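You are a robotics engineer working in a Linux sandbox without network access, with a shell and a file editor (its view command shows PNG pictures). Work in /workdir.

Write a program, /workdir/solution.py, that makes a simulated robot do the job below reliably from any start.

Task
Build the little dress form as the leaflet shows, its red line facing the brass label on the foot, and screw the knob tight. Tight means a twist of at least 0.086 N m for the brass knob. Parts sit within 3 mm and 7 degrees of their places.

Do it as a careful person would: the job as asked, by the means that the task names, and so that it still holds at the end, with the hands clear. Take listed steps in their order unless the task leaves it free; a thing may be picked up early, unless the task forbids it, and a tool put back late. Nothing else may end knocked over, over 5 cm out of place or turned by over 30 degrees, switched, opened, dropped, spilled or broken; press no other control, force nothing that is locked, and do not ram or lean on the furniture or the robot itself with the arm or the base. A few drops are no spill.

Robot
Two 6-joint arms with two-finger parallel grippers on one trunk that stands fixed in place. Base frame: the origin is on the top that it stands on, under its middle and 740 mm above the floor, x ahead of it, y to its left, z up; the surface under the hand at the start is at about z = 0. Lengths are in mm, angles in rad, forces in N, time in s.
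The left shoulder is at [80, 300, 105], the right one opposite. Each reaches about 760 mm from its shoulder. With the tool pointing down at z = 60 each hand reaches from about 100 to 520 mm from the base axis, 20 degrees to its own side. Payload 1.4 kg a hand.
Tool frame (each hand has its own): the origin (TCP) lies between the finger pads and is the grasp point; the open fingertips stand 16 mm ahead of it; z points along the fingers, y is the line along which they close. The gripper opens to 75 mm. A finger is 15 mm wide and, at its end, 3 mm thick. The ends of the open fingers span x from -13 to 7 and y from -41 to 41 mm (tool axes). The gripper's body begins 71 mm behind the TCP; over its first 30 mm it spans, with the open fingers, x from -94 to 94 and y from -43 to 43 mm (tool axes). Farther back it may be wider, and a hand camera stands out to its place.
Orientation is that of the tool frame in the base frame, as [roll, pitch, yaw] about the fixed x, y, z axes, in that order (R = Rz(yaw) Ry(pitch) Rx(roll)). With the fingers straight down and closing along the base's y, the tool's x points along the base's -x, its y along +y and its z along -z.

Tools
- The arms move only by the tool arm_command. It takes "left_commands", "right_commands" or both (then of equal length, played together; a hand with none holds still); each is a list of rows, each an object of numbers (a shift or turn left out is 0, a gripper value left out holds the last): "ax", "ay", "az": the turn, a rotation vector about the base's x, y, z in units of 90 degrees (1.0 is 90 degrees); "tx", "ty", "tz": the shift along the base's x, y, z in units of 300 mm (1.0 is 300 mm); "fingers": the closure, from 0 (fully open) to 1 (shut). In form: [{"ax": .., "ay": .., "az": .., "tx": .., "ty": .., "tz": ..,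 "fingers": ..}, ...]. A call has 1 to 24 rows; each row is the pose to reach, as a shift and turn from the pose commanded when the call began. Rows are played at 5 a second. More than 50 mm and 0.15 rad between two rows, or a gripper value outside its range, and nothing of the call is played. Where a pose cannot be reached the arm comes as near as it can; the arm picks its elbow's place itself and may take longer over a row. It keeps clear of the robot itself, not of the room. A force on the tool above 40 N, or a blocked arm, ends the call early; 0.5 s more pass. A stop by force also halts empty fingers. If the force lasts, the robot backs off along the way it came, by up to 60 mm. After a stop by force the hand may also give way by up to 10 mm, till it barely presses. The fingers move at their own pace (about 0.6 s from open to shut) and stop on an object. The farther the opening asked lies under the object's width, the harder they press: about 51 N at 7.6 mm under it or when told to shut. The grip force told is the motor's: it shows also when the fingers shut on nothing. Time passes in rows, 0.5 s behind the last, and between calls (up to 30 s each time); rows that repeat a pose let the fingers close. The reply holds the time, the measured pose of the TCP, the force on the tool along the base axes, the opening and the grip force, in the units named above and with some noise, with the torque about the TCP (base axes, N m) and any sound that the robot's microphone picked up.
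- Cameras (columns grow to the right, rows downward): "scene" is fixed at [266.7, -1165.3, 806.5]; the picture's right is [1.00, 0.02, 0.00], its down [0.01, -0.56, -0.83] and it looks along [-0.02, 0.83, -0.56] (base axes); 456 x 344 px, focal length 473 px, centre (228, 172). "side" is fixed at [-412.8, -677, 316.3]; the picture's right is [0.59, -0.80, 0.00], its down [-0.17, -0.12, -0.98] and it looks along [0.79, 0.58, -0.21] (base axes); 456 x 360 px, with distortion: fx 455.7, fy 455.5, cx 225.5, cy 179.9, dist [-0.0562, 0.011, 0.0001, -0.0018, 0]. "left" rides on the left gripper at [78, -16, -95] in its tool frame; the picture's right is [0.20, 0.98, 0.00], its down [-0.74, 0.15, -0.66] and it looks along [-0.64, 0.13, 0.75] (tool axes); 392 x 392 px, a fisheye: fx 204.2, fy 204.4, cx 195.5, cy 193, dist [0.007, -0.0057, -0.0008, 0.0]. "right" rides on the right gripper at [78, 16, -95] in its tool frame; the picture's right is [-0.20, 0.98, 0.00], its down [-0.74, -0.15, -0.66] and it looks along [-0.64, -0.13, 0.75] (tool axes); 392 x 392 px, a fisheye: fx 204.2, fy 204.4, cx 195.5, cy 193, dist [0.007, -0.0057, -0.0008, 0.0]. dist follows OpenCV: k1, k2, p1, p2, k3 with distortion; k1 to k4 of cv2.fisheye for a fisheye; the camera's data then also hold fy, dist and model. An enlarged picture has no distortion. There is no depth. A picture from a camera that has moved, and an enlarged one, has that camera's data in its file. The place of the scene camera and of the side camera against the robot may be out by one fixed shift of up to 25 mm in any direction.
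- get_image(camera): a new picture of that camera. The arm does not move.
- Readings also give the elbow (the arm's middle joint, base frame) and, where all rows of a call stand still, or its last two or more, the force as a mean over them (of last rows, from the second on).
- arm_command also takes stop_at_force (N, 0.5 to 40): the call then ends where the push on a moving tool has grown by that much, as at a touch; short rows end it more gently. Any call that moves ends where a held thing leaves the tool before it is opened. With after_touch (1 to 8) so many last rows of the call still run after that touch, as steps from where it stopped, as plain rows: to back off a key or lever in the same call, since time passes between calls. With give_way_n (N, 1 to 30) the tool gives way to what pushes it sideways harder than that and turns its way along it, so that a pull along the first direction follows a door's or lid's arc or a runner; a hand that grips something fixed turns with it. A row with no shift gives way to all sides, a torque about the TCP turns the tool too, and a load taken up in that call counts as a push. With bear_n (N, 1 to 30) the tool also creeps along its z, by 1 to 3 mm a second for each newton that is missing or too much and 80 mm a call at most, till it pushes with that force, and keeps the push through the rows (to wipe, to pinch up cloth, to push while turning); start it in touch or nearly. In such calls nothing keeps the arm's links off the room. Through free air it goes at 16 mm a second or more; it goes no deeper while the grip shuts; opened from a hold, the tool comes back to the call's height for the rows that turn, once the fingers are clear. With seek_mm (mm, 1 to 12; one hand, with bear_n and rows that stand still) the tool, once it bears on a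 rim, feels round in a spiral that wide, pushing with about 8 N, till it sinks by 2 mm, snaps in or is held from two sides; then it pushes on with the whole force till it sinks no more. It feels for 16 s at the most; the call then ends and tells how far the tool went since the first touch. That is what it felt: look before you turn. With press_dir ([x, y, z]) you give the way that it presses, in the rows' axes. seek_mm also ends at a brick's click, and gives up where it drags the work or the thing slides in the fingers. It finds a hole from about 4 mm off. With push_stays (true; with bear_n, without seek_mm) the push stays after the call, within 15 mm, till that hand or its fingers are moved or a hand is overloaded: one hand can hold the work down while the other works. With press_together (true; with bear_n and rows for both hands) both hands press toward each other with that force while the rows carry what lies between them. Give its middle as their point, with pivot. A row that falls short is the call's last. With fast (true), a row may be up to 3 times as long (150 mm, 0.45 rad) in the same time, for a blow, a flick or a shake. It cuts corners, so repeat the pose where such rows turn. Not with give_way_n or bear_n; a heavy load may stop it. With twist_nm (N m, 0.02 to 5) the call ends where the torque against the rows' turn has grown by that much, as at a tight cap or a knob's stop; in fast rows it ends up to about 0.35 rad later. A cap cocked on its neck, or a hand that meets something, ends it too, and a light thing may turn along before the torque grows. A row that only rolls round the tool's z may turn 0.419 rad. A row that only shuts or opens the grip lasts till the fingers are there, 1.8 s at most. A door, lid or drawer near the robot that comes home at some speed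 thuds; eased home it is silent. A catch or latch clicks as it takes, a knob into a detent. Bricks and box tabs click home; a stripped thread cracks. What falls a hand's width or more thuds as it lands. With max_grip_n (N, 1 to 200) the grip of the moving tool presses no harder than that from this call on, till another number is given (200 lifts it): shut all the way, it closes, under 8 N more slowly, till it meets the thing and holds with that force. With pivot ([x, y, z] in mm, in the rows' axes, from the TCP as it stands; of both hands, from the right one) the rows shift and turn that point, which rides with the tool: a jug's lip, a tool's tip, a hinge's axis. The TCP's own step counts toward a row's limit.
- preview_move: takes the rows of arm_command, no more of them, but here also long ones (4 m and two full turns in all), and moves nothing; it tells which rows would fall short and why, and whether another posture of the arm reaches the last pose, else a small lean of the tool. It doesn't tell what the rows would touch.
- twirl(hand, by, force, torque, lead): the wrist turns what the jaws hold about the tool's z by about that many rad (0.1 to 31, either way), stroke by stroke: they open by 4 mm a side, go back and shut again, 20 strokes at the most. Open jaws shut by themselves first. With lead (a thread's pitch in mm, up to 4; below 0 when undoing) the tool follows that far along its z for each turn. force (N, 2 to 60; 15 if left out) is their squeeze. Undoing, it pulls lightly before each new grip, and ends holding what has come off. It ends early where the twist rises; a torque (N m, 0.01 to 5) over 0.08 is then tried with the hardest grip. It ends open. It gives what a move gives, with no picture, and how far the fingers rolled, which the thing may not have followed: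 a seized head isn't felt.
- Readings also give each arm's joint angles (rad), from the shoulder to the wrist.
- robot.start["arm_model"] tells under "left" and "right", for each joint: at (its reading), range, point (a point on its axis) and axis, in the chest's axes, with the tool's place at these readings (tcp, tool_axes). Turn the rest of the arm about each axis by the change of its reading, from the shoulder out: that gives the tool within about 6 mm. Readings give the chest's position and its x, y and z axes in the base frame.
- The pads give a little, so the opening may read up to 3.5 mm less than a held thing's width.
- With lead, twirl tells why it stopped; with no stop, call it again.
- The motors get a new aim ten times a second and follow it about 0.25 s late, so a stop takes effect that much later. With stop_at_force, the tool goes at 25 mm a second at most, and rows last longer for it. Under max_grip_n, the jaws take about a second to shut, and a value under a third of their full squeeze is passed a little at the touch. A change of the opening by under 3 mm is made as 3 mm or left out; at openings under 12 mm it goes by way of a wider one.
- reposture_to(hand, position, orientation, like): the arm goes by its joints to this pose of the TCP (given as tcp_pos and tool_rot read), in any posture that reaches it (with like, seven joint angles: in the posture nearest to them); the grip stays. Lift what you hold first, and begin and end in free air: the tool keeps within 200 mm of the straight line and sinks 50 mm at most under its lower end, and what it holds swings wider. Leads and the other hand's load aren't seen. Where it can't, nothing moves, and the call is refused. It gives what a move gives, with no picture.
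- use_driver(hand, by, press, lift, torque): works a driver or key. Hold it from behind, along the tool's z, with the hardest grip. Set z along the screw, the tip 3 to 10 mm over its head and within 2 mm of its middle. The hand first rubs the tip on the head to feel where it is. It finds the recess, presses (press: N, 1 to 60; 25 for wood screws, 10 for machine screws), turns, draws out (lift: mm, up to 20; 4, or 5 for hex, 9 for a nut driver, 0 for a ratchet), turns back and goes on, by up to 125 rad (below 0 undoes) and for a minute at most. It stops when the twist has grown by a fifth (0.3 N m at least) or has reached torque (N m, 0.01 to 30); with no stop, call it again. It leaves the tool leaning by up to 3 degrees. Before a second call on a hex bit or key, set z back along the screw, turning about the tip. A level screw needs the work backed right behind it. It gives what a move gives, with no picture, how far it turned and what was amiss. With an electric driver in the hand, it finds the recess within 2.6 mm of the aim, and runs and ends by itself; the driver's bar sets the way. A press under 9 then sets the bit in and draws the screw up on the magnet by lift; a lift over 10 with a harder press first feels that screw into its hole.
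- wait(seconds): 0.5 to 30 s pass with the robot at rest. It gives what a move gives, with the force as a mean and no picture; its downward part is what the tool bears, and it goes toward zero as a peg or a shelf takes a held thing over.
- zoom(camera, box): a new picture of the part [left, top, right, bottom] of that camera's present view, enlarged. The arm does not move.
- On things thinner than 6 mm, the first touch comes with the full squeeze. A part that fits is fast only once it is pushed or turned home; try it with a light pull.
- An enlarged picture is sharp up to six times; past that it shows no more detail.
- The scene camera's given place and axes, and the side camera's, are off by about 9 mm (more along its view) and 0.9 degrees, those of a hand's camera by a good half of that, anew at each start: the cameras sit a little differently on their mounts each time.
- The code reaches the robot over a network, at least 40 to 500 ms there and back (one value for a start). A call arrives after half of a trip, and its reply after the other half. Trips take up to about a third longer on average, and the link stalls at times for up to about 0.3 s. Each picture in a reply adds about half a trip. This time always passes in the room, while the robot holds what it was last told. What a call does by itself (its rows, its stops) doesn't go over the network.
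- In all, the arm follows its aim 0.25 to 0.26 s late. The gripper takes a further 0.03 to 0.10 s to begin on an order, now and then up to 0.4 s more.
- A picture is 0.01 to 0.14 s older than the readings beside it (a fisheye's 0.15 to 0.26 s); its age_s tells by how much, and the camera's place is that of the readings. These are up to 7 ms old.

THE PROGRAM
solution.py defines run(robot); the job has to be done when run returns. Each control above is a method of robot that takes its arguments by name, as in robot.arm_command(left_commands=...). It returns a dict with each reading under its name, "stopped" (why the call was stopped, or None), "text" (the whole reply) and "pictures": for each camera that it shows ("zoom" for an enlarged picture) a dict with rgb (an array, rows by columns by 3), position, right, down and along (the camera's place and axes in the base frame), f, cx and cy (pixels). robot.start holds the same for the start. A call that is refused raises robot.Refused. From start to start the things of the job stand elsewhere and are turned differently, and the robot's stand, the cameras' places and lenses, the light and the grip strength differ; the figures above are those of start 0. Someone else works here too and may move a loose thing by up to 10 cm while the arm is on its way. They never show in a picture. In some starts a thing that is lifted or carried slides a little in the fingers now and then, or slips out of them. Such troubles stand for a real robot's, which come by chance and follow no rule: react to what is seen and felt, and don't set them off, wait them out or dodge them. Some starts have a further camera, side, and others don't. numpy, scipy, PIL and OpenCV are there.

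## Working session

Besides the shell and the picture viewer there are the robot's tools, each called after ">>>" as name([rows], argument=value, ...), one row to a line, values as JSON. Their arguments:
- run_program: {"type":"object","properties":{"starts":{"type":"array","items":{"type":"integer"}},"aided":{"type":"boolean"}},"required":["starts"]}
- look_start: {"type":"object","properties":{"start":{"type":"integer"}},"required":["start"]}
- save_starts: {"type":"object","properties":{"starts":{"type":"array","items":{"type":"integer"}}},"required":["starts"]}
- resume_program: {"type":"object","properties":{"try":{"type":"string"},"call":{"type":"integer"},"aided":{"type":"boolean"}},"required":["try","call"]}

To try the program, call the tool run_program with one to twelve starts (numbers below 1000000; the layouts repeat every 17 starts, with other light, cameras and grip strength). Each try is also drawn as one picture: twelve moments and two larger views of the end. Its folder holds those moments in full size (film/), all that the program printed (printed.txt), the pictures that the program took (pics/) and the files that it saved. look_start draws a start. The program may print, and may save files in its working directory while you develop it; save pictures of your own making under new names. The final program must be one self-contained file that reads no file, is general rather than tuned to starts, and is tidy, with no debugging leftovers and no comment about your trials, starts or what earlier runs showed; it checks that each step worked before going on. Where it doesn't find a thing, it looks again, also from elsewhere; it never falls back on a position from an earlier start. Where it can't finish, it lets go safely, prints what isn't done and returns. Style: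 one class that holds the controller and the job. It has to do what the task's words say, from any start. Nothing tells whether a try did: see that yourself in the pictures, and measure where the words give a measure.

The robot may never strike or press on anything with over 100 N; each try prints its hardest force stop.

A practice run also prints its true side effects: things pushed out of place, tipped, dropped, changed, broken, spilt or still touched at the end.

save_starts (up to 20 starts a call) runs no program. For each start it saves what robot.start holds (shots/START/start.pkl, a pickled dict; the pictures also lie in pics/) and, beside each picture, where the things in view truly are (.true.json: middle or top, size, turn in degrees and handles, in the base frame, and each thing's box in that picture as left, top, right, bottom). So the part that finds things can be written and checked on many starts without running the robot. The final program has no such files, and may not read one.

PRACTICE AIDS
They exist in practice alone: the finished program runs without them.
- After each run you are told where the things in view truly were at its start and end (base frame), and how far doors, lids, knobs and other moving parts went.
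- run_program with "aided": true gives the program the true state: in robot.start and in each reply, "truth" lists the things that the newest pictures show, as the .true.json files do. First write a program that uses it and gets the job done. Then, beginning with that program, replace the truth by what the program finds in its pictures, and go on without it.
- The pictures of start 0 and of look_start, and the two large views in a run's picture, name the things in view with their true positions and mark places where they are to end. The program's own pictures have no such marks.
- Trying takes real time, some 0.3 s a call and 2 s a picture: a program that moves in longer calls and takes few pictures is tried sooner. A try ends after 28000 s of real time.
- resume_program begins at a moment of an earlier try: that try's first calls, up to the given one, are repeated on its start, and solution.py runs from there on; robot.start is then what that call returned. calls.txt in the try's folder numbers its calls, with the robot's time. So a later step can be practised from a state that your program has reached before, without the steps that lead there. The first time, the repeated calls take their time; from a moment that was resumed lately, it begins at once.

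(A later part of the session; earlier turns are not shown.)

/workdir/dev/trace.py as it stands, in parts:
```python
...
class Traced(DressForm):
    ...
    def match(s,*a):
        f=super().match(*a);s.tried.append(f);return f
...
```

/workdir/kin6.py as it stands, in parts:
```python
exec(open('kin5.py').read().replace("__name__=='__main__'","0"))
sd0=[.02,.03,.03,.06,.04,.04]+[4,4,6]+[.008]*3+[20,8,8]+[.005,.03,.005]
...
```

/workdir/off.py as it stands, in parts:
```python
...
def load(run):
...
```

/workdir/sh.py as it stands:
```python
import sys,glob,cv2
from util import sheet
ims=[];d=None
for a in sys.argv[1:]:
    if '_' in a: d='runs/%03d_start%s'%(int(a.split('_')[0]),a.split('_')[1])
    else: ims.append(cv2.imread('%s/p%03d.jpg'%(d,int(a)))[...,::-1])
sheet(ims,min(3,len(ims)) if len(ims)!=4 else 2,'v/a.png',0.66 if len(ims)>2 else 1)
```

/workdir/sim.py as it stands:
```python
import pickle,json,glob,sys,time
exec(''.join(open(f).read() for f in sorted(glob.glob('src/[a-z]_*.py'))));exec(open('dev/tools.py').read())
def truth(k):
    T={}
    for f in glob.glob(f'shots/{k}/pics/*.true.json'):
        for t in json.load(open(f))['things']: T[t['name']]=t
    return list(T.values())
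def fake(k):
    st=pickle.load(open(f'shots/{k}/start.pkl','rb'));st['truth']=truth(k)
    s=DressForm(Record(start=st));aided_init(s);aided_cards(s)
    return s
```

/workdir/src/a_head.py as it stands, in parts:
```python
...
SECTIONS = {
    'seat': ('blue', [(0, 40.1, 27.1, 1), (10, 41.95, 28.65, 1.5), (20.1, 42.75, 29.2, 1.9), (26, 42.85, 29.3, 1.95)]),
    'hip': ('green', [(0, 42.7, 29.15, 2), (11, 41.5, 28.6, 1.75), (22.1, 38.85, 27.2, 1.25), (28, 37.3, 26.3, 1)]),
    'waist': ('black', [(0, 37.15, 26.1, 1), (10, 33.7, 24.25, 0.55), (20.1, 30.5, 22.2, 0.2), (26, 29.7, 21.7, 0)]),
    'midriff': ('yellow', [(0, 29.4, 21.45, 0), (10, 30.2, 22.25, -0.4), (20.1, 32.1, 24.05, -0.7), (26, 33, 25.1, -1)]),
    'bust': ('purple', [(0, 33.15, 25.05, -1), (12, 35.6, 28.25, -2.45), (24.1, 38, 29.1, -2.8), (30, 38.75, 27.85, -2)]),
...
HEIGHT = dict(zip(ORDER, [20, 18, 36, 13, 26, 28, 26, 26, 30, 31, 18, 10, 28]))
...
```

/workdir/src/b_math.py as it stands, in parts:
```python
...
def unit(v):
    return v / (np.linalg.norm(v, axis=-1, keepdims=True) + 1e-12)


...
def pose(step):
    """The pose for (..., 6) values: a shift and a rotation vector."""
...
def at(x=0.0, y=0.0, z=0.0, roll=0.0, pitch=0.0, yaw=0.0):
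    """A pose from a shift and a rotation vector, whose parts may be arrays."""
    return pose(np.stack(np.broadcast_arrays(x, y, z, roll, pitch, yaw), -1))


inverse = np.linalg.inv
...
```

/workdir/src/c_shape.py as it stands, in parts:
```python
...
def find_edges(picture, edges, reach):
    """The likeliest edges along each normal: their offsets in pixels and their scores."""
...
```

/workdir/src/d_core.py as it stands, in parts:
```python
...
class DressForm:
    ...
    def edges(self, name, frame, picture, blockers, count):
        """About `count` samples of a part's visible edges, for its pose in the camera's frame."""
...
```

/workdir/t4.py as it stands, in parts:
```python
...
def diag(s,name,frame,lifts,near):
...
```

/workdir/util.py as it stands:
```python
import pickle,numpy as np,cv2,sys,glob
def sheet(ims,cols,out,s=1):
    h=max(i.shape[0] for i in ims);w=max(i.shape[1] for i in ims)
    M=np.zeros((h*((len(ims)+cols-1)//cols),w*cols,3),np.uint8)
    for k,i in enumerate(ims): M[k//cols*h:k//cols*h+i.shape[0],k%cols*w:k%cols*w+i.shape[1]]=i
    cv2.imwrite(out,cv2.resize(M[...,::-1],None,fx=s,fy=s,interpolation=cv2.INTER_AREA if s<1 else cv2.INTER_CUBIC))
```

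>>> run_program(starts=[0,2,4,5], aided=true)

```text
start 0: the program ran to its end; ended at 829 s after 553 calls; force stops 0; side effects: none; picture: runs/024_start0/film.png
truly, at the start (base frame, mm): iron foot middle [349.0, -125.0, 42.0], turned 43.0 degrees; felt ring middle [518.0, -171.0, 9.0], turned -58.0 degrees; turned sleeve middle [225.0, -64.0, 18.0], turned 122.0 degrees; oval plate middle [243.0, 67.0, 11.0], turned -122.0 degrees; seat section middle [385.0, 365.0, 18.0], turned 20.0 degrees; hip section middle [407.0, -287.0, 19.0], turned 139.0 degrees; waist section middle [551.0, -76.0, 18.0], turned 98.0 degrees; midriff section middle [185.0, -246.0, 18.0], turned 168.0 degrees; bust section middle [465.0, 114.0, 20.0], turned -89.0 degrees; shoulder section middle [197.0, -402.0, 36.0], turned -118.0 degrees; neck section middle [334.0, 228.0, 9.0], turned 90.0 degrees; neck disc middle [510.0, 232.0, 5.0], turned 18.0 degrees; brass knob middle [377.0, -394.0, 11.0], turned -67.0 degrees; leaflet middle [655.0, 259.0, 133.0], turned -91.0 degrees; figure card middle [667.0, -283.0, 120.0], turned -93.0 degrees
truly, at the end (base frame, mm): iron foot middle [349.0, -125.0, 42.0], turned 43.0 degrees; felt ring middle [350.0, -125.0, 29.0], turned -44.0 degrees; turned sleeve middle [350.0, -125.0, 56.0], turned 130.0 degrees; oval plate middle [350.0, -125.0, 85.0], turned -138.0 degrees; seat section middle [348.0, -123.0, 104.0], turned 42.0 degrees; hip section middle [348.0, -124.0, 131.0], turned 43.0 degrees; waist section middle [349.0, -125.0, 158.0], turned 42.0 degrees; midriff section middle [351.0, -126.0, 184.0], turned 42.0 degrees; bust section middle [352.0, -128.0, 212.0], turned 43.0 degrees; shoulder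 section middle [351.0, -127.0, 258.0], turned 43.0 degrees; neck section middle [350.0, -126.0, 262.0], turned 52.0 degrees; neck disc middle [350.0, -126.0, 276.0], turned -73.0 degrees; brass knob middle [377.0, -394.0, 11.0], turned -67.0 degrees
disc

start 2: the program ran to its end; ended at 914 s after 596 calls; force stops 0; side effects: none; picture: runs/024_start2/film.png
truly, at the start (base frame, mm): iron foot middle [324.0, 233.0, 42.0], turned -167.0 degrees; felt ring middle [382.0, 5.0, 9.0], turned 169.0 degrees; turned sleeve middle [426.0, 113.0, 18.0], turned 175.0 degrees; oval plate middle [180.0, -22.0, 11.0], turned -76.0 degrees; seat section middle [360.0, 421.0, 18.0], turned -158.0 degrees; hip section middle [422.0, -152.0, 19.0], turned -18.0 degrees; waist section middle [462.0, 279.0, 18.0], turned -83.0 degrees; midriff section middle [270.0, -158.0, 18.0], turned -13.0 degrees; bust section middle [237.0, 367.0, 20.0], turned -4.0 degrees; shoulder section middle [256.0, -251.0, 36.0], turned -14.0 degrees; neck section middle [211.0, 87.0, 9.0], turned -103.0 degrees; neck disc middle [198.0, 214.0, 5.0], turned 35.0 degrees; brass knob middle [481.0, 144.0, 11.0], turned -117.0 degrees; figure card middle [595.0, -188.0, 120.0], turned -93.0 degrees; leaflet middle [643.0, 451.0, 133.0], turned -92.0 degrees
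truly, at the end (base frame, mm): iron foot middle [324.0, 233.0, 42.0], turned -167.0 degrees; felt ring middle [324.0, 233.0, 29.0], turned -166.0 degrees; turned sleeve middle [325.0, 233.0, 56.0], turned 162.0 degrees; oval plate middle [325.0, 233.0, 85.0], turned 12.0 degrees; seat section middle [325.0, 231.0, 104.0], turned -168.0 degrees; hip section middle [326.0, 231.0, 131.0], turned -168.0 degrees; waist section middle [325.0, 232.0, 158.0], turned -168.0 degrees; midriff section middle [325.0, 234.0, 184.0], turned -169.0 degrees; bust section middle [325.0, 236.0, 212.0], turned -171.0 degrees; shoulder section middle [325.0, 235.0, 258.0], turned -169.0 degrees; neck section middle [326.0, 233.0, 262.0], turned -45.0 degrees; neck disc middle [325.0, 233.0, 276.0], turned 92.0 degrees; brass knob middle [481.0, 144.0, 11.0], turned -117.0 degrees
disc

start 4: the program ran to its end; ended at 71 s after 50 calls; force stops 0; side effects: form cushion is still touched; picture: runs/024_start4/film.png
truly, at the start (base frame, mm): iron foot middle [407.0, 90.0, 42.0], turned 19.0 degrees; felt ring middle [147.0, 117.0, 9.0], turned -154.0 degrees; turned sleeve middle [151.0, 285.0, 18.0], turned 150.0 degrees; oval plate middle [277.0, -310.0, 11.0], turned -59.0 degrees; seat section middle [306.0, 466.0, 18.0], turned -7.0 degrees; hip section middle [422.0, -250.0, 19.0], turned 178.0 degrees; waist section middle [314.0, 335.0, 18.0], turned 41.0 degrees; midriff section middle [267.0, -198.0, 18.0], turned 110.0 degrees; bust section middle [255.0, 191.0, 20.0], turned -88.0 degrees; shoulder section middle [281.0, -68.0, 36.0], turned -16.0 degrees; neck section middle [236.0, 18.0, 9.0], turned 104.0 degrees; neck disc middle [121.0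, 450.0, 5.0], turned 112.0 degrees; brass knob middle [181.0, -111.0, 11.0], turned -153.0 degrees; leaflet middle [613.0, 392.0, 133.0], turned -88.0 degrees; figure card middle [625.0, -128.0, 120.0], turned -90.0 degrees
truly, at the end (base frame, mm): iron foot middle [311.0, 61.0, 42.0], turned 17.0 degrees; felt ring middle [271.0, -493.0, 424.0], turned 72.0 degrees; turned sleeve middle [151.0, 285.0, 18.0], turned 150.0 degrees; oval plate middle [277.0, -310.0, 11.0], turned -59.0 degrees; seat section middle [306.0, 466.0, 18.0], turned -7.0 degrees; hip section middle [422.0, -250.0, 19.0], turned 178.0 degrees; waist section middle [314.0, 335.0, 18.0], turned 41.0 degrees; midriff section middle [267.0, -198.0, 18.0], turned 110.0 degrees; bust section middle [255.0, 191.0, 20.0], turned -88.0 degrees; shoulder section middle [281.0, -68.0, 36.0], turned -16.0 degrees; neck section middle [236.0, 18.0, 9.0], turned 104.0 degrees; neck disc middle [121.0, 450.0, 5.0], turned 112.0 degrees; brass knob middle [181.0, -111.0, 11.0], turned -153.0 degrees
foot

start 5: the program ran to its end; ended at 434 s after 263 calls; force stops 0; side effects: none; picture: runs/024_start5/film.png
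truly, at the start (base frame, mm): iron foot middle [440.0, -38.0, 42.0], turned -46.0 degrees; felt ring middle [194.0, -282.0, 9.0], turned -102.0 degrees; turned sleeve middle [135.0, 182.0, 18.0], turned -23.0 degrees; oval plate middle [159.0, -116.0, 11.0], turned -134.0 degrees; seat section middle [299.0, 393.0, 18.0], turned 83.0 degrees; hip section middle [601.0, -390.0, 19.0], turned -168.0 degrees; waist section middle [445.0, 163.0, 18.0], turned -65.0 degrees; midriff section middle [429.0, -223.0, 18.0], turned 180.0 degrees; bust section middle [330.0, 254.0, 20.0], turned -43.0 degrees; shoulder section middle [244.0, 116.0, 36.0], turned -145.0 degrees; neck section middle [279.0, -73.0, 9.0], turned -85.0 degrees; neck disc middle [332.0, 134.0, 5.0], turned 148.0 degrees; brass knob middle [481.0, -310.0, 11.0], turned 143.0 degrees; leaflet middle [649.0, 311.0, 133.0], turned -91.0 degrees; figure card middle [654.0, -206.0, 120.0], turned -91.0 degrees
truly, at the end (base frame, mm): iron foot middle [440.0, -38.0, 42.0], turned -46.0 degrees; felt ring middle [441.0, -37.0, 29.0], turned -28.0 degrees; turned sleeve middle [440.0, -37.0, 56.0], turned -46.0 degrees; oval plate middle [441.0, -38.0, 85.0], turned -47.0 degrees; seat section middle [442.0, -37.0, 104.0], turned -47.0 degrees; hip section middle [219.0, 44.0, 46.0], turned -87.0 degrees; waist section middle [445.0, 163.0, 18.0], turned -65.0 degrees; midriff section middle [429.0, -223.0, 18.0], turned 180.0 degrees; bust section middle [330.0, 254.0, 20.0], turned -43.0 degrees; shoulder section middle [199.0, 74.0, 36.0], turned -149.0 degrees; neck section middle [279.0, -73.0, 9.0], turned -85.0 degrees; neck disc middle [332.0, 134.0, 5.0], turned 148.0 degrees; brass knob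 middle [481.0, -310.0, 11.0], turned 143.0 degrees
seat
```

```bash
cd /workdir && tail -12 runs/024_start4/log.txt | cut -c1-150; ./lg 24 5 | tail -14;  ./lg 24 0 'FAIL|STOP|seated|SOUND'; ./lg 24 2 'FAIL|STOP|seated|SOUND'; ls -la runs/024_*/views.pkl; python sh.py 23_7 53 54
```

```text
        p018 r ring 0.87
        p019 r ring 0.90 !foot 0.00
        p020 l ring 0.85 !foot 0.14
    59  watch False [ 0.63 -2.56 74.4  -0.34  0.38  1.58] F [-1.5, -2.7, -0.1]
        p021 r ring 0.88
        p022 r ring 0.88 !foot 0.00
        p023 l ring 0.84 !foot 0.15
    59  watch False [ 0.72 -2.59 74.4  -0.43  0.34  1.23] F [-1.5, -2.7, -0.1]
    59  align FAILED ring
    59 put_on FAILED ring
       p024 r ring 0.88
    59 built ['foot'] #47
   363  watch True [ 0.64 -0.26  2.45  0.12  0.17 -0.67] F [1.8, -2.7, 0.8]
   365  press (2, 3)  2.7 [ 1.1  -0.41 -0.24  0.16 -0.08 -0.71] F [2.9, -1.4, 0.9]
   367  before [ 1.1  -0.41 -0.24  0.16 -0.08 -0.71]
   367  seated True [ 0.48 -0.33 -0.25  0.11  0.07 -0.25]
   371 plan hip #234 [ 602.23 -391.71   -0.01] right tilt 33 w 12 score 0.54 [210.   0.]
   371 pick hip #234
   393  gap 10.9 29.2
   395 set_down hip #246
   411 plan hip #253 [210.   0.   0.] left tilt 33 w 58 score 0.96 False
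   411 pick hip #253
   425  lose hip #259
   425 pick FAILED hip
   425 truth {'name': 'hip section', 'centre': [219.0, 44.0, 46.0], 'size': [85.0, 58.0, 37.0], 'yaw': -87.0, 'tilt': 67, 'fo
   425 built ['foot', 'ring', 'sleeve', 'plate', 'seat'] #260
    47  STOPPED stopped in row 4 (right hand): the held thing left the tool; the commanded pose is now the measured one
    83  seated True [ 0.06  0.12 -0.08 -0.07 -0.   -0.37]
   183  seated True [ 0.01 -0.1   0.37  0.56 -0.22  1.55]
   248  seated True [ 0.12 -0.2  -0.09 -0.09 -0.08 -0.3 ]
   299  seated True [-0.17 -0.02 -0.02  0.07 -0.01  0.03]
   384  seated True [-0.11 -0.24  0.11  0.08 -0.13  0.22]
   458  seated True [ 0.3   0.02  0.14 -0.13 -0.08  0.39]
   539  seated True [-0.06 -0.24  0.08  0.01 -0.07  0.1 ]
   625  seated True [-0.17 -0.36 -0.03 -0.33 -0.13  0.14]
   677  seated True [ 0.14  0.42  0.18  0.05  0.26 -0.87]
   739  seated True [ 0.34 -0.76 -0.12  0.09  0.26  0.13]
   817  seated True [-0.31 -0.47  0.1  -0.03  0.27  0.88]
    51  STOPPED stopped in row 6 (left hand): the held thing left the tool; the commanded pose is now the measured one
    92  seated True [ 0.35 -0.05 -0.27  0.11  0.07  0.59]
   165  seated True [-0.41  0.04 -0.2  -0.11 -0.08 -0.52]
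   241  seated True [-0.1  -0.19  0.05 -0.16 -0.14  0.29]
   256 pick FAILED seat
   293  seated True [ 0.05  0.23  0.06  0.03  0.04 -0.45]
   377  seated True [-0.08 -0.04  0.17  0.03  0.09  0.29]
   435  seated True [ 0.06  0.02  0.15 -0.09  0.21 -0.17]
   464  STOPPED stopped in row 12 (right hand): the held thing left the tool; the commanded pose is now the measured one
   465  travel FAILED right
   466  still_held FAILED midriff
   466 set_down FAILED midriff
   529  seated True [ 0.05 -0.15  0.14 -0.01  0.23 -0.21]
   618  lower FAILED bust
   629  lower FAILED bust
   677  seated True [-0.41 -0.16 -0.02  0.03  0.68 -0.34]
   765  seated True [-0.17  0.15  0.07 -0.24  0.53  0.92]
   849  seated True [-1.16 -0.11 -0.1   0.04  0.02 -0.7 ]
   900  seated True [-0.09  0.35  0.1  -0.25 -0.05 -0.2 ]
-rw-r--r-- 1 agent agent 223008265 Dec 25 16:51 runs/024_start0/views.pkl
-rw-r--r-- 1 agent agent 241515029 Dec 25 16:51 runs/024_start2/views.pkl
-rw-r--r-- 1 agent agent   8328073 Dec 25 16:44 runs/024_start4/views.pkl
-rw-r--r-- 1 agent agent  98086309 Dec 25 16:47 runs/024_start5/views.pkl
```

View /workdir/runs/024_start5/film.png

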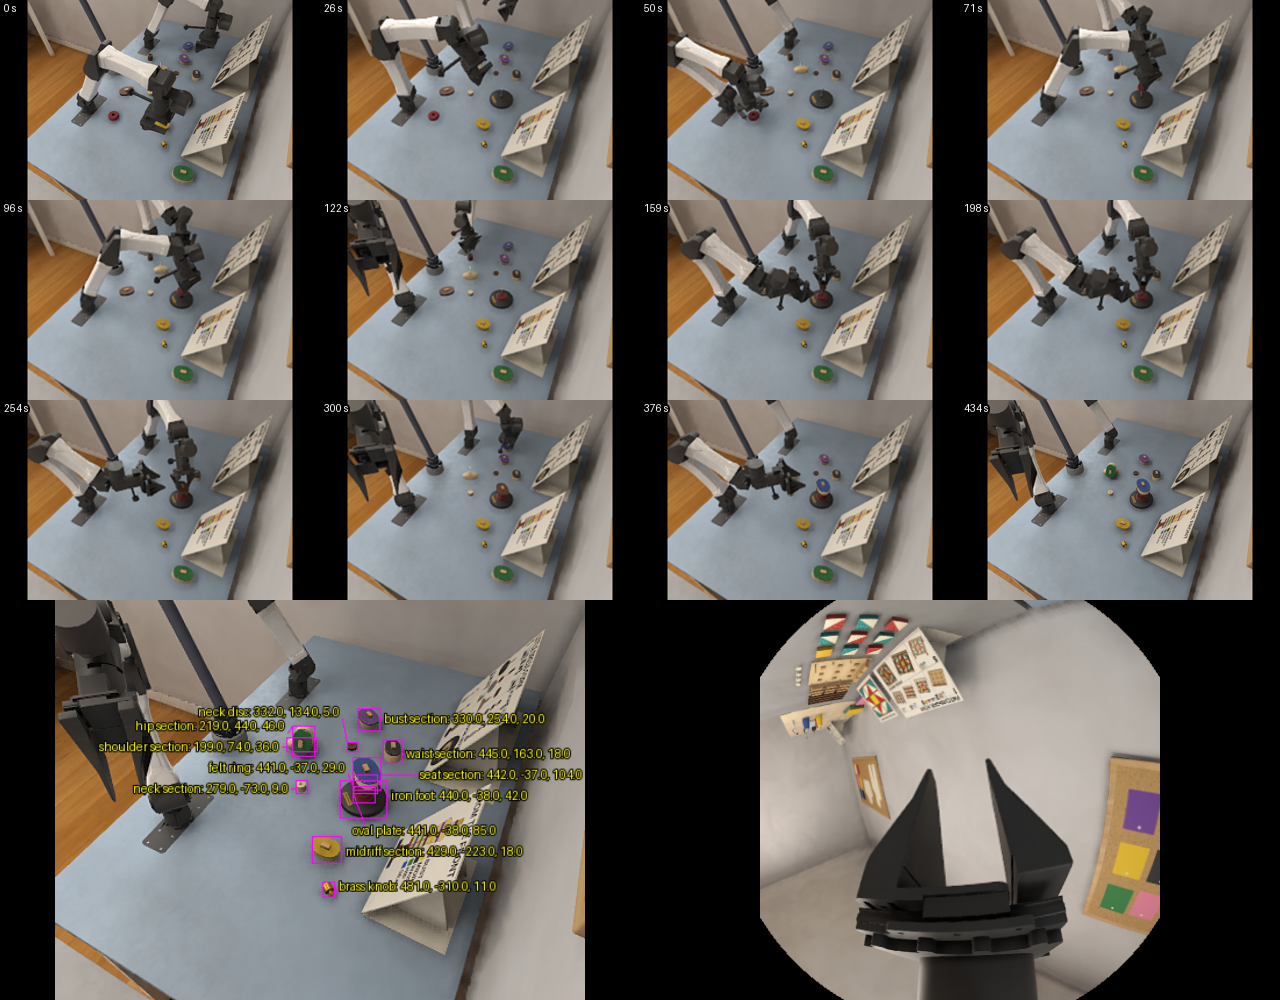

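```bash
cd /workdir && grep -n -E 'shou|pick|set_down' runs/024_start5/log.txt | cut -c1-170; tail -14 runs/024_start5/log.txt | cut -c1-200
```

```text
3:       p003 l bust 1.00 shou 1.00 foot 0.93 wais 0.97 plat 0.96 midr 0.74 disc 1.00 ring 0.98 neck 0.96 knob 0.92
5:       p005 l shou 1.00 foot 0.96 bust 0.84 seat 0.84 wais 0.98 plat 1.00 midr 0.85 hip 0.60 disc 1.00 neck 0.97 knob 0.73
6:       p006 l shou 1.00 foot 0.96 bust 0.83 seat 0.84 wais 0.99 plat 1.00 midr 0.83 hip 0.64 disc 1.00 neck 0.95 knob 0.73
10:       p010 r foot 0.95 midr 0.83 shou 0.97 wais 0.94 bust 0.75 seat 0.71 neck 0.93 knob 0.89 disc 0.94 slee 0.82
12:       p012 r foot 0.93 shou 1.00 midr 0.80 bust 0.77 wais 0.91 hip 0.75 neck 0.96 disc 0.95 knob 0.78
13:       p013 r foot 0.93 shou 1.00 midr 0.80 bust 0.77 wais 0.91 hip 0.70 neck 0.96 disc 0.95 knob 0.78
16:    39 pick ring #26
54:   109 pick sleeve #73
55:        p031 l slee 0.94 foot 0.88 plat 0.98 seat 0.81 hip 0.55 wais 0.88 midr 0.78 bust 0.91 !shou 0.08 neck 0.85 disc 0.81
94:   214 pick plate #140
119:   280 pick seat #177
157:   371 pick hip #234
162:   395 set_down hip #246
165:   411 pick hip #253
166:        p083 l !hip 0.13 foot 0.74 ring 0.92 slee 0.92 plat 1.00 seat 0.82 midr 0.70 ?shou 0.02 !neck 0.00
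168:   425 pick FAILED hip
   371 pick hip #234
        p079 r hip 0.94
        p080 r hip 0.96
   393  gap 10.9 29.2
       p081 r hip 0.96
   395 set_down hip #246
       p082 r hip 0.94
   411 plan hip #253 [210.   0.   0.] left tilt 33 w 58 score 0.96 False
   411 pick hip #253
        p083 l !hip 0.13 foot 0.74 ring 0.92 slee 0.92 plat 1.00 seat 0.82 midr 0.70 ?shou 0.02 !neck 0.00
   425  lose hip #259
   425 pick FAILED hip
   425 truth {'name': 'hip section', 'centre': [219.0, 44.0, 46.0], 'size': [85.0, 58.0, 37.0], 'yaw': -87.0, 'tilt': 67, 'foot_top_z': [-3.0, 96.0]}
   425 built ['foot', 'ring', 'sleeve', 'plate', 'seat'] #260
```

```bash
cd /workdir && cat > t8.py <<'EOF'
from sim import *
s=fake(0)
def views(paths):
    for p in paths:
        f=open(p,'rb')
        while True:
            try: yield pickle.load(f)
            except EOFError: break
def pic_of(v):
    return Record(colour=v[4].astype(np.float32),focal=v[5],centre=v[6],size=np.array(v[4].shape[1::-1]),lens=None)
def blockers(v):
    B=[]
    for h,(j,g) in v[9].items(): B+=[(s.finger,inverse(j@at(y=k*g/2)@np.diag([1,k,1,1])),2.) for k in(1,-1)]
    return B+[(x,inverse(f),.3) for n,f in v[8].items() if n!=v[0] for x in s.shapes[n]]
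if __name__=='__main__':
    out={}
    for v in views(glob.glob('runs/024_*/views.pkl')):
        n=v[0]
        if n not in list(SECTIONS)+['shoulder','plate']: continue
        pic=pic_of(v);cov=np.diag([.5,.5,.5,.02,.02,.02])**2;B=blockers(v)
        f=s.match(n,v[3],cov,pic,B,np.zeros(6))
        if f is None: continue
        fr=v[3]@pose(f.change);e=s.edges(n,fr,pic,B,400)
        if e is None: continue
        o,sc=find_edges(pic,e,4);w=sc*np.exp(-.5*(o/1.5)**2);b=w.argmax(1);r=np.arange(len(o))
        out.setdefault(n,[]).append((e.point,e.jacobian,o[r,b],w[r,b]/(w.sum(1)+.08),e.outer,e.inner,inverse(fr)[:3,3],n in v[2]))
    pickle.dump(out,open('res.pkl','wb'));print({n:len(v) for n,v in out.items()})
EOF
time python t8.py; cat > t9.py <<'EOF'
from sim import *
R=pickle.load(open('res.pkl','rb'))
for n,V in R.items():
    H=HEIGHT[n]
    def basis(P):
        body=(P[:,2]<H+.01)&(np.hypot(P[:,0],P[:,1])>15)
        ph=np.arctan2(P[:,0]/1.35,-P[:,1]);u=P[:,2]/H*2-1
        nr=unit(np.c_[P[:,0]/1.8,P[:,1],0*u])
        F=np.stack([np.cos(k*ph)*z for k in range(6) for z in (u*0+1,u,u*u-1/3)],1)*body[:,None]
        D=F[:,:,None]*nr[:,None,:]
        ten=~body&(P[:,2]>H-.01)
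        E=np.zeros((len(P),3,3));E[:,0,0]=np.sign(P[:,0])*ten;E[:,1,1]=np.sign(P[:,1])*ten;E[:,2,2]=ten*(P[:,2]>H+4)
        return np.concatenate([D,E],1)
    th=np.zeros(21)
    for it in range(4):
        A=np.eye(21)*4;b=np.zeros(21);ss=0;nn=0
        for P,J,o,w,outer,inner,eye,held in V:
            G=np.einsum('nkc,nc->nk',basis(P),J[:,:3]);pr=np.diag(1/np.array([.5,.5,.5,.02,.02,.02])**2);ww=w
            for _ in range(2):
                x=np.linalg.solve((J.T*ww)@J+pr,(J.T*ww)@(o-G@th));r=o-G@th-J@x;ww=w/(1+(r/.5)**2)
            K=np.linalg.inv((J.T*ww)@J+pr);C=(G.T*ww)@J
            A+=(G.T*ww)@G-C@K@C.T;b+=(G.T*ww)@o-C@K@((J.T*ww)@o);ss+=(w*np.minimum(r*r,1)).sum();nn+=w.sum()
        if it==0: r0=np.sqrt(ss/nn)
        th=np.linalg.solve(A,b)
    print(n,'rms %.2f -> %.2f'%(r0,np.sqrt(ss/nn)),'tenon',th[18:]);print(th[:18].reshape(6,3).T)
EOF
python t9.py
```

```text
{'plate': 73, 'seat': 56, 'hip': 45, 'waist': 40, 'midriff': 56, 'bust': 57, 'shoulder': 51}
plate rms 0.32 -> 0.29 tenon [-0.17 -0.07 -0.12]
[[-0.05 -0.    0.03  0.    0.01  0.01]
 [ 0.01  0.01  0.01  0.02 -0.01 -0.  ]
 [ 0.07 -0.02  0.   -0.   -0.03 -0.02]]
seat rms 0.37 -> 0.35 tenon [-0.1  -0.12 -0.05]
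[[-0.05 -0.11 -0.04 -0.01 -0.    0.03]
 [ 0.01  0.01  0.04 -0.01 -0.03 -0.03]
 [ 0.09  0.04  0.07  0.01 -0.02 -0.06]]
hip rms 0.28 -> 0.27 tenon [-0.05 -0.01 -0.06]
[[-0.04  0.   -0.01 -0.   -0.02  0.  ]
 [-0.02  0.01  0.01  0.    0.   -0.01]
 [ 0.02  0.08  0.05  0.01  0.02 -0.04]]
waist rms 0.30 -> 0.28 tenon [-0.06 -0.03 -0.1 ]
[[ 0.   -0.08 -0.03 -0.02 -0.08  0.  ]
 [-0.03 -0.02 -0.01 -0.03  0.02 -0.03]
 [-0.01  0.16  0.1   0.04  0.16 -0.02]]
midriff rms 0.35 -> 0.33 tenon [-0.07 -0.03 -0.1 ]
[[-0.04 -0.04 -0.07 -0.04 -0.04 -0.03]
 [ 0.04  0.02  0.01  0.02  0.   -0.01]
 [ 0.1   0.01  0.05  0.06  0.01  0.01]]
bust rms 0.39 -> 0.37 tenon [-0.12 -0.07 -0.08]
[[-0.08  0.01  0.09  0.08  0.07  0.01]
 [ 0.02  0.05  0.    0.02 -0.    0.01]
 [ 0.01 -0.13 -0.16 -0.21 -0.14 -0.12]]
shoulder rms 0.48 -> 0.46 tenon [-0.    0.02  0.14]
[[-0.04 -0.07 -0.01  0.07 -0.03 -0.03]
 [-0.08 -0.12  0.08  0.06 -0.02 -0.01]
 [-0.05  0.12  0.26 -0.05 -0.06  0.01]]
real	0m7.945s
user	0m7.550s
sys	0m0.373s
```

```bash
cd /workdir && cat > t10.py <<'EOF'
from t8 import *
for v in views(['runs/024_start2/views.pkl']):
    n=v[0]
    if 'bust' not in v[2] or n not in('bust','midriff'): continue
    pic=pic_of(v);cov=np.diag([.7,.7,.7,.03,.03,.04])**2;B=blockers(v)
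    f=s.match(n,v[3],cov,pic,B,np.zeros(6))
    sd=np.sqrt(np.diag(inverse(inverse(cov)+f.information)));k=[1,1,1,57.3,57.3,57.3]
    print(n[:4],v[1][0],'%.2f'%f.quality,f.change*k,sd*k,inverse(v[3])[:3,3].round())
EOF
python t10.py; ./lg 24 2 | sed -n '/put_on bust/,/seated/p' | grep -v 'press (2, 2)'
```

```text
bust l 0.94 [-0.01  0.02  0.01  0.03  0.    0.01] [0.16 0.12 0.13 0.24 0.14 0.35] [-97. -22. 102.]
bust l 0.92 [ 0.    0.    0.   -0.   -0.01  0.05] [0.16 0.12 0.13 0.24 0.14 0.37] [-97. -22. 102.]
bust l 0.96 [ 0.07 -0.08  0.02 -0.03 -0.03  0.62] [0.19 0.12 0.08 0.18 0.12 0.54] [125.   9.  54.]
bust l 0.97 [ 0.02  0.03  0.   -0.04 -0.01 -0.05] [0.2  0.13 0.08 0.19 0.12 0.57] [125.   8.  53.]
bust l 0.98 [ 0.06 -0.13  0.02  0.01 -0.04  0.86] [0.24 0.14 0.1  0.23 0.15 0.67] [125.   8.  53.]
midr l 0.88 [0.02 0.01 0.1  0.15 0.02 0.7 ] [0.43 0.18 0.29 0.4  0.51 0.88] [127.   5. 102.]
bust r 1.00 [ 0.1  -0.03  0.04 -0.12 -0.03 -1.1 ] [0.14 0.41 0.21 0.61 0.15 1.87] [ -5. 209.  21.]
midr r 0.98 [ 0.02  0.21  0.03  0.02 -0.03  0.11] [0.13 0.52 0.11 0.17 0.19 1.25] [ -5. 206.  69.]
bust l 0.98 [ 0.08 -0.06  0.03 -0.   -0.    0.45] [0.22 0.13 0.1  0.21 0.14 0.64] [125.   7.  53.]
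midr l 0.88 [ 0.08  0.03  0.04  0.22 -0.03  0.41] [0.32 0.15 0.39 0.28 0.56 1.06] [125.   7.  91.]
bust r 0.99 [ 0.07  0.4  -0.05  0.34  0.1  -1.88] [0.13 0.42 0.08 0.22 0.15 1.84] [ -4. 206.  30.]
midr r 0.72 [ 0.12  0.17  0.01 -0.    0.05  0.33] [0.13 0.5  0.12 0.19 0.2  1.32] [ -4. 205.  67.]
bust l 0.98 [ 0.03  0.    0.01 -0.03  0.01 -0.11] [0.22 0.13 0.1  0.21 0.14 0.61] [125.   8.  53.]
midr l 0.89 [-0.7  -0.22 -0.37 -0.21 -0.23  0.73] [0.3  0.21 0.4  0.25 0.54 1.26] [125.   6.  83.]
bust r 1.00 [ 0.11 -0.02  0.32 -0.89 -0.03 -1.57] [0.13 0.37 0.21 0.58 0.14 1.81] [ -4. 205.  30.]
midr r 0.84 [-0.17  0.26  0.21 -0.36 -0.02  0.24] [0.13 0.48 0.13 0.24 0.21 1.38] [ -2. 204.  68.]
bust l 0.97 [-0.22 -0.11 -0.02 -0.14  0.09  0.33] [0.22 0.13 0.1  0.21 0.14 0.64] [125.   8.  53.]
midr l 0.93 [-0.09  0.07 -0.27  0.14 -0.3  -0.12] [0.3  0.23 0.36 0.33 0.38 1.33] [125.   6.  86.]
bust r 0.99 [ 0.08  0.24  0.66 -1.36 -0.   -1.91] [0.13 0.4  0.1  0.24 0.16 1.84] [ -4. 205.  31.]
midr r 0.83 [-0.35  0.29  0.32 -0.49  0.36 -0.57] [0.14 0.5  0.13 0.23 0.23 1.53] [ -0. 206.  65.]
bust l 0.97 [-0.28 -0.12  0.03 -0.25  0.23  0.29] [0.22 0.14 0.1  0.22 0.14 0.65] [125.   7.  53.]
midr l 0.92 [-0.02  0.06 -0.57  0.29 -0.95  0.12] [0.31 0.19 0.36 0.36 0.38 1.21] [125.   7.  91.]
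bust r 0.99 [ 0.03  0.27  0.12 -0.18  0.04 -1.37] [0.13 0.41 0.08 0.22 0.15 1.89] [ -0. 206.  29.]
midr r 0.90 [-0.12  0.25  0.11 -0.23  0.37 -0.58] [0.12 0.49 0.11 0.17 0.18 1.25] [  1. 205.  65.]
bust l 0.96 [ 0.01 -0.02  0.01 -0.1   0.03 -0.25] [0.22 0.14 0.1  0.21 0.14 0.68] [125.   8.  53.]
midr l 0.92 [-0.12 -0.03 -0.83 -0.15 -1.31 -0.05] [0.32 0.25 0.39 0.32 0.4  1.46] [125.   6.  83.]
bust r 1.00 [ 0.05  0.29 -0.01  0.29 -0.12 -0.74] [0.13 0.39 0.08 0.21 0.15 1.85] [  0. 205.  30.]
midr r 0.88 [-0.27  0.36  0.42 -0.77  0.14 -0.75] [0.12 0.47 0.14 0.27 0.22 1.43] [  3. 204.  66.]
bust l 0.96 [-0.28 -0.24 -0.01 -0.21  0.16  0.94] [0.22 0.13 0.1  0.21 0.14 0.65] [125.   8.  53.]
midr l 0.93 [-0.2  -0.04 -0.4   0.1  -0.34  0.25] [0.3  0.2  0.37 0.32 0.38 1.29] [125.   8.  87.]
bust r 1.00 [ 0.05 -0.06 -0.08  0.42 -0.05 -1.08] [0.13 0.4  0.09 0.22 0.15 1.87] [ -0. 205.  30.]
midr r 0.76 [-0.35  0.16  0.26 -0.49  0.35 -0.51] [0.13 0.5  0.12 0.22 0.22 1.56] [  1. 206.  64.]
bust l 0.97 [-0.33 -0.21 -0.01 -0.31  0.22  0.6 ] [0.22 0.14 0.1  0.22 0.14 0.65] [125.   8.  53.]
midr l 0.93 [-0.07  0.08 -0.55  0.15 -0.86 -0.46] [0.32 0.19 0.38 0.35 0.39 1.23] [126.   7.  90.]
bust r 0.99 [ 0.01  0.01  0.25 -0.74  0.1  -1.14] [0.14 0.38 0.22 0.6  0.14 1.93] [  0. 206.  24.]
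midr r 0.75 [-0.15  0.13  0.09 -0.24  0.43 -1.09] [0.12 0.49 0.12 0.19 0.19 1.28] [  1. 205.  63.]
bust l 0.96 [-0.27 -0.24 -0.01 -0.17  0.18  1.12] [0.22 0.14 0.11 0.22 0.15 0.67] [125.   8.  53.]
midr l 0.93 [-0.06  0.08 -0.57  0.23 -0.9  -0.2 ] [0.32 0.19 0.38 0.35 0.4  1.25] [125.   8.  90.]
bust r 0.99 [ 0.02  0.06  0.22 -0.62  0.04 -1.13] [0.14 0.38 0.22 0.61 0.15 1.93] [  1. 206.  25.]
midr r 0.83 [-0.15  0.17  0.07 -0.18  0.38 -0.78] [0.12 0.48 0.11 0.18 0.18 1.29] [  0. 205.  63.]
bust l 0.98 [-0.04  0.02 -0.   -0.09  0.03 -0.36] [0.21 0.13 0.09 0.2  0.13 0.66] [125.   7.  53.]
midr l 0.93 [-0.35 -0.1  -0.82  0.22 -0.97  0.86] [0.29 0.16 0.36 0.21 0.35 1.1 ] [125.   7.  78.]
bust r 0.99 [ 0.03 -0.21  0.21 -0.6  -0.08 -1.06] [0.13 0.37 0.22 0.59 0.14 1.86] [  2. 206.  34.]
midr r 0.95 [-0.27  0.16  0.26 -0.29  0.28 -0.3 ] [0.13 0.48 0.32 0.66 0.27 2.07] [  3. 206.  61.]
   590 put_on bust #381
   602  watch True [ 1.73 -3.01 22.83 -0.08  0.27  0.33] F [0.5, -0.9, 0.5]
   615  watch True [-0.36 -0.27 10.96  0.   -0.05 -0.19] F [0.8, -0.7, 1.5]
   617  press (3, 2)  3.6 [-1.93  0.85  7.49  0.65  0.95 -0.2 ] F [0.0, -1.1, 4.3]
   618  watch True [-0.53 -0.23  7.66  1.13  1.6  -0.47] F [1.2, -1.3, 2.9]
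   618  lower FAILED bust
   622  watch True [-1.68  0.53  8.3  -0.12 -0.23 -1.42] F [-0.2, 0.2, 0.2]
   626  watch True [ 0.23 -0.05 12.31 -0.44 -0.22 -0.24] F [1.0, -1.0, 1.5]
   628  press (3, 2)  4.8 [-1.21  0.89  7.6   0.01  0.42 -0.21] F [-0.2, -0.6, 1.8]
   629  watch True [-0.19 -0.09  7.24  0.77  1.42 -0.4 ] F [1.2, -1.4, 2.6]
   629  lower FAILED bust
   632  watch True [-0.84  0.98  8.99 -0.36 -0.31 -0.73] F [-0.8, 0.1, -0.2]
   651  watch True [ 0.96 -0.34 12.47  0.16  0.26  0.23] F [0.2, -1.0, 0.8]
   670  watch True [ 0.4  -0.49 12.1  -0.21  0.27  0.32] F [0.8, -0.7, 1.2]
   672  press (3, 2)  4.9 [-0.69  0.14  7.31  0.27  0.94  0.31] F [0.3, -1.3, 2.6]
   673  watch True [-0.18 -0.14  1.41 -0.22  0.39 -0.22] F [0.7, -0.7, 0.6]
   675  press (2, 3)  1.7 [ 0.16 -0.1  -0.26  0.12  0.88 -0.26] F [1.2, -0.5, 3.2]
   677  before [ 0.16 -0.1  -0.26  0.12  0.88 -0.26]
   677  seated True [-0.41 -0.16 -0.02  0.03  0.68 -0.34]
```

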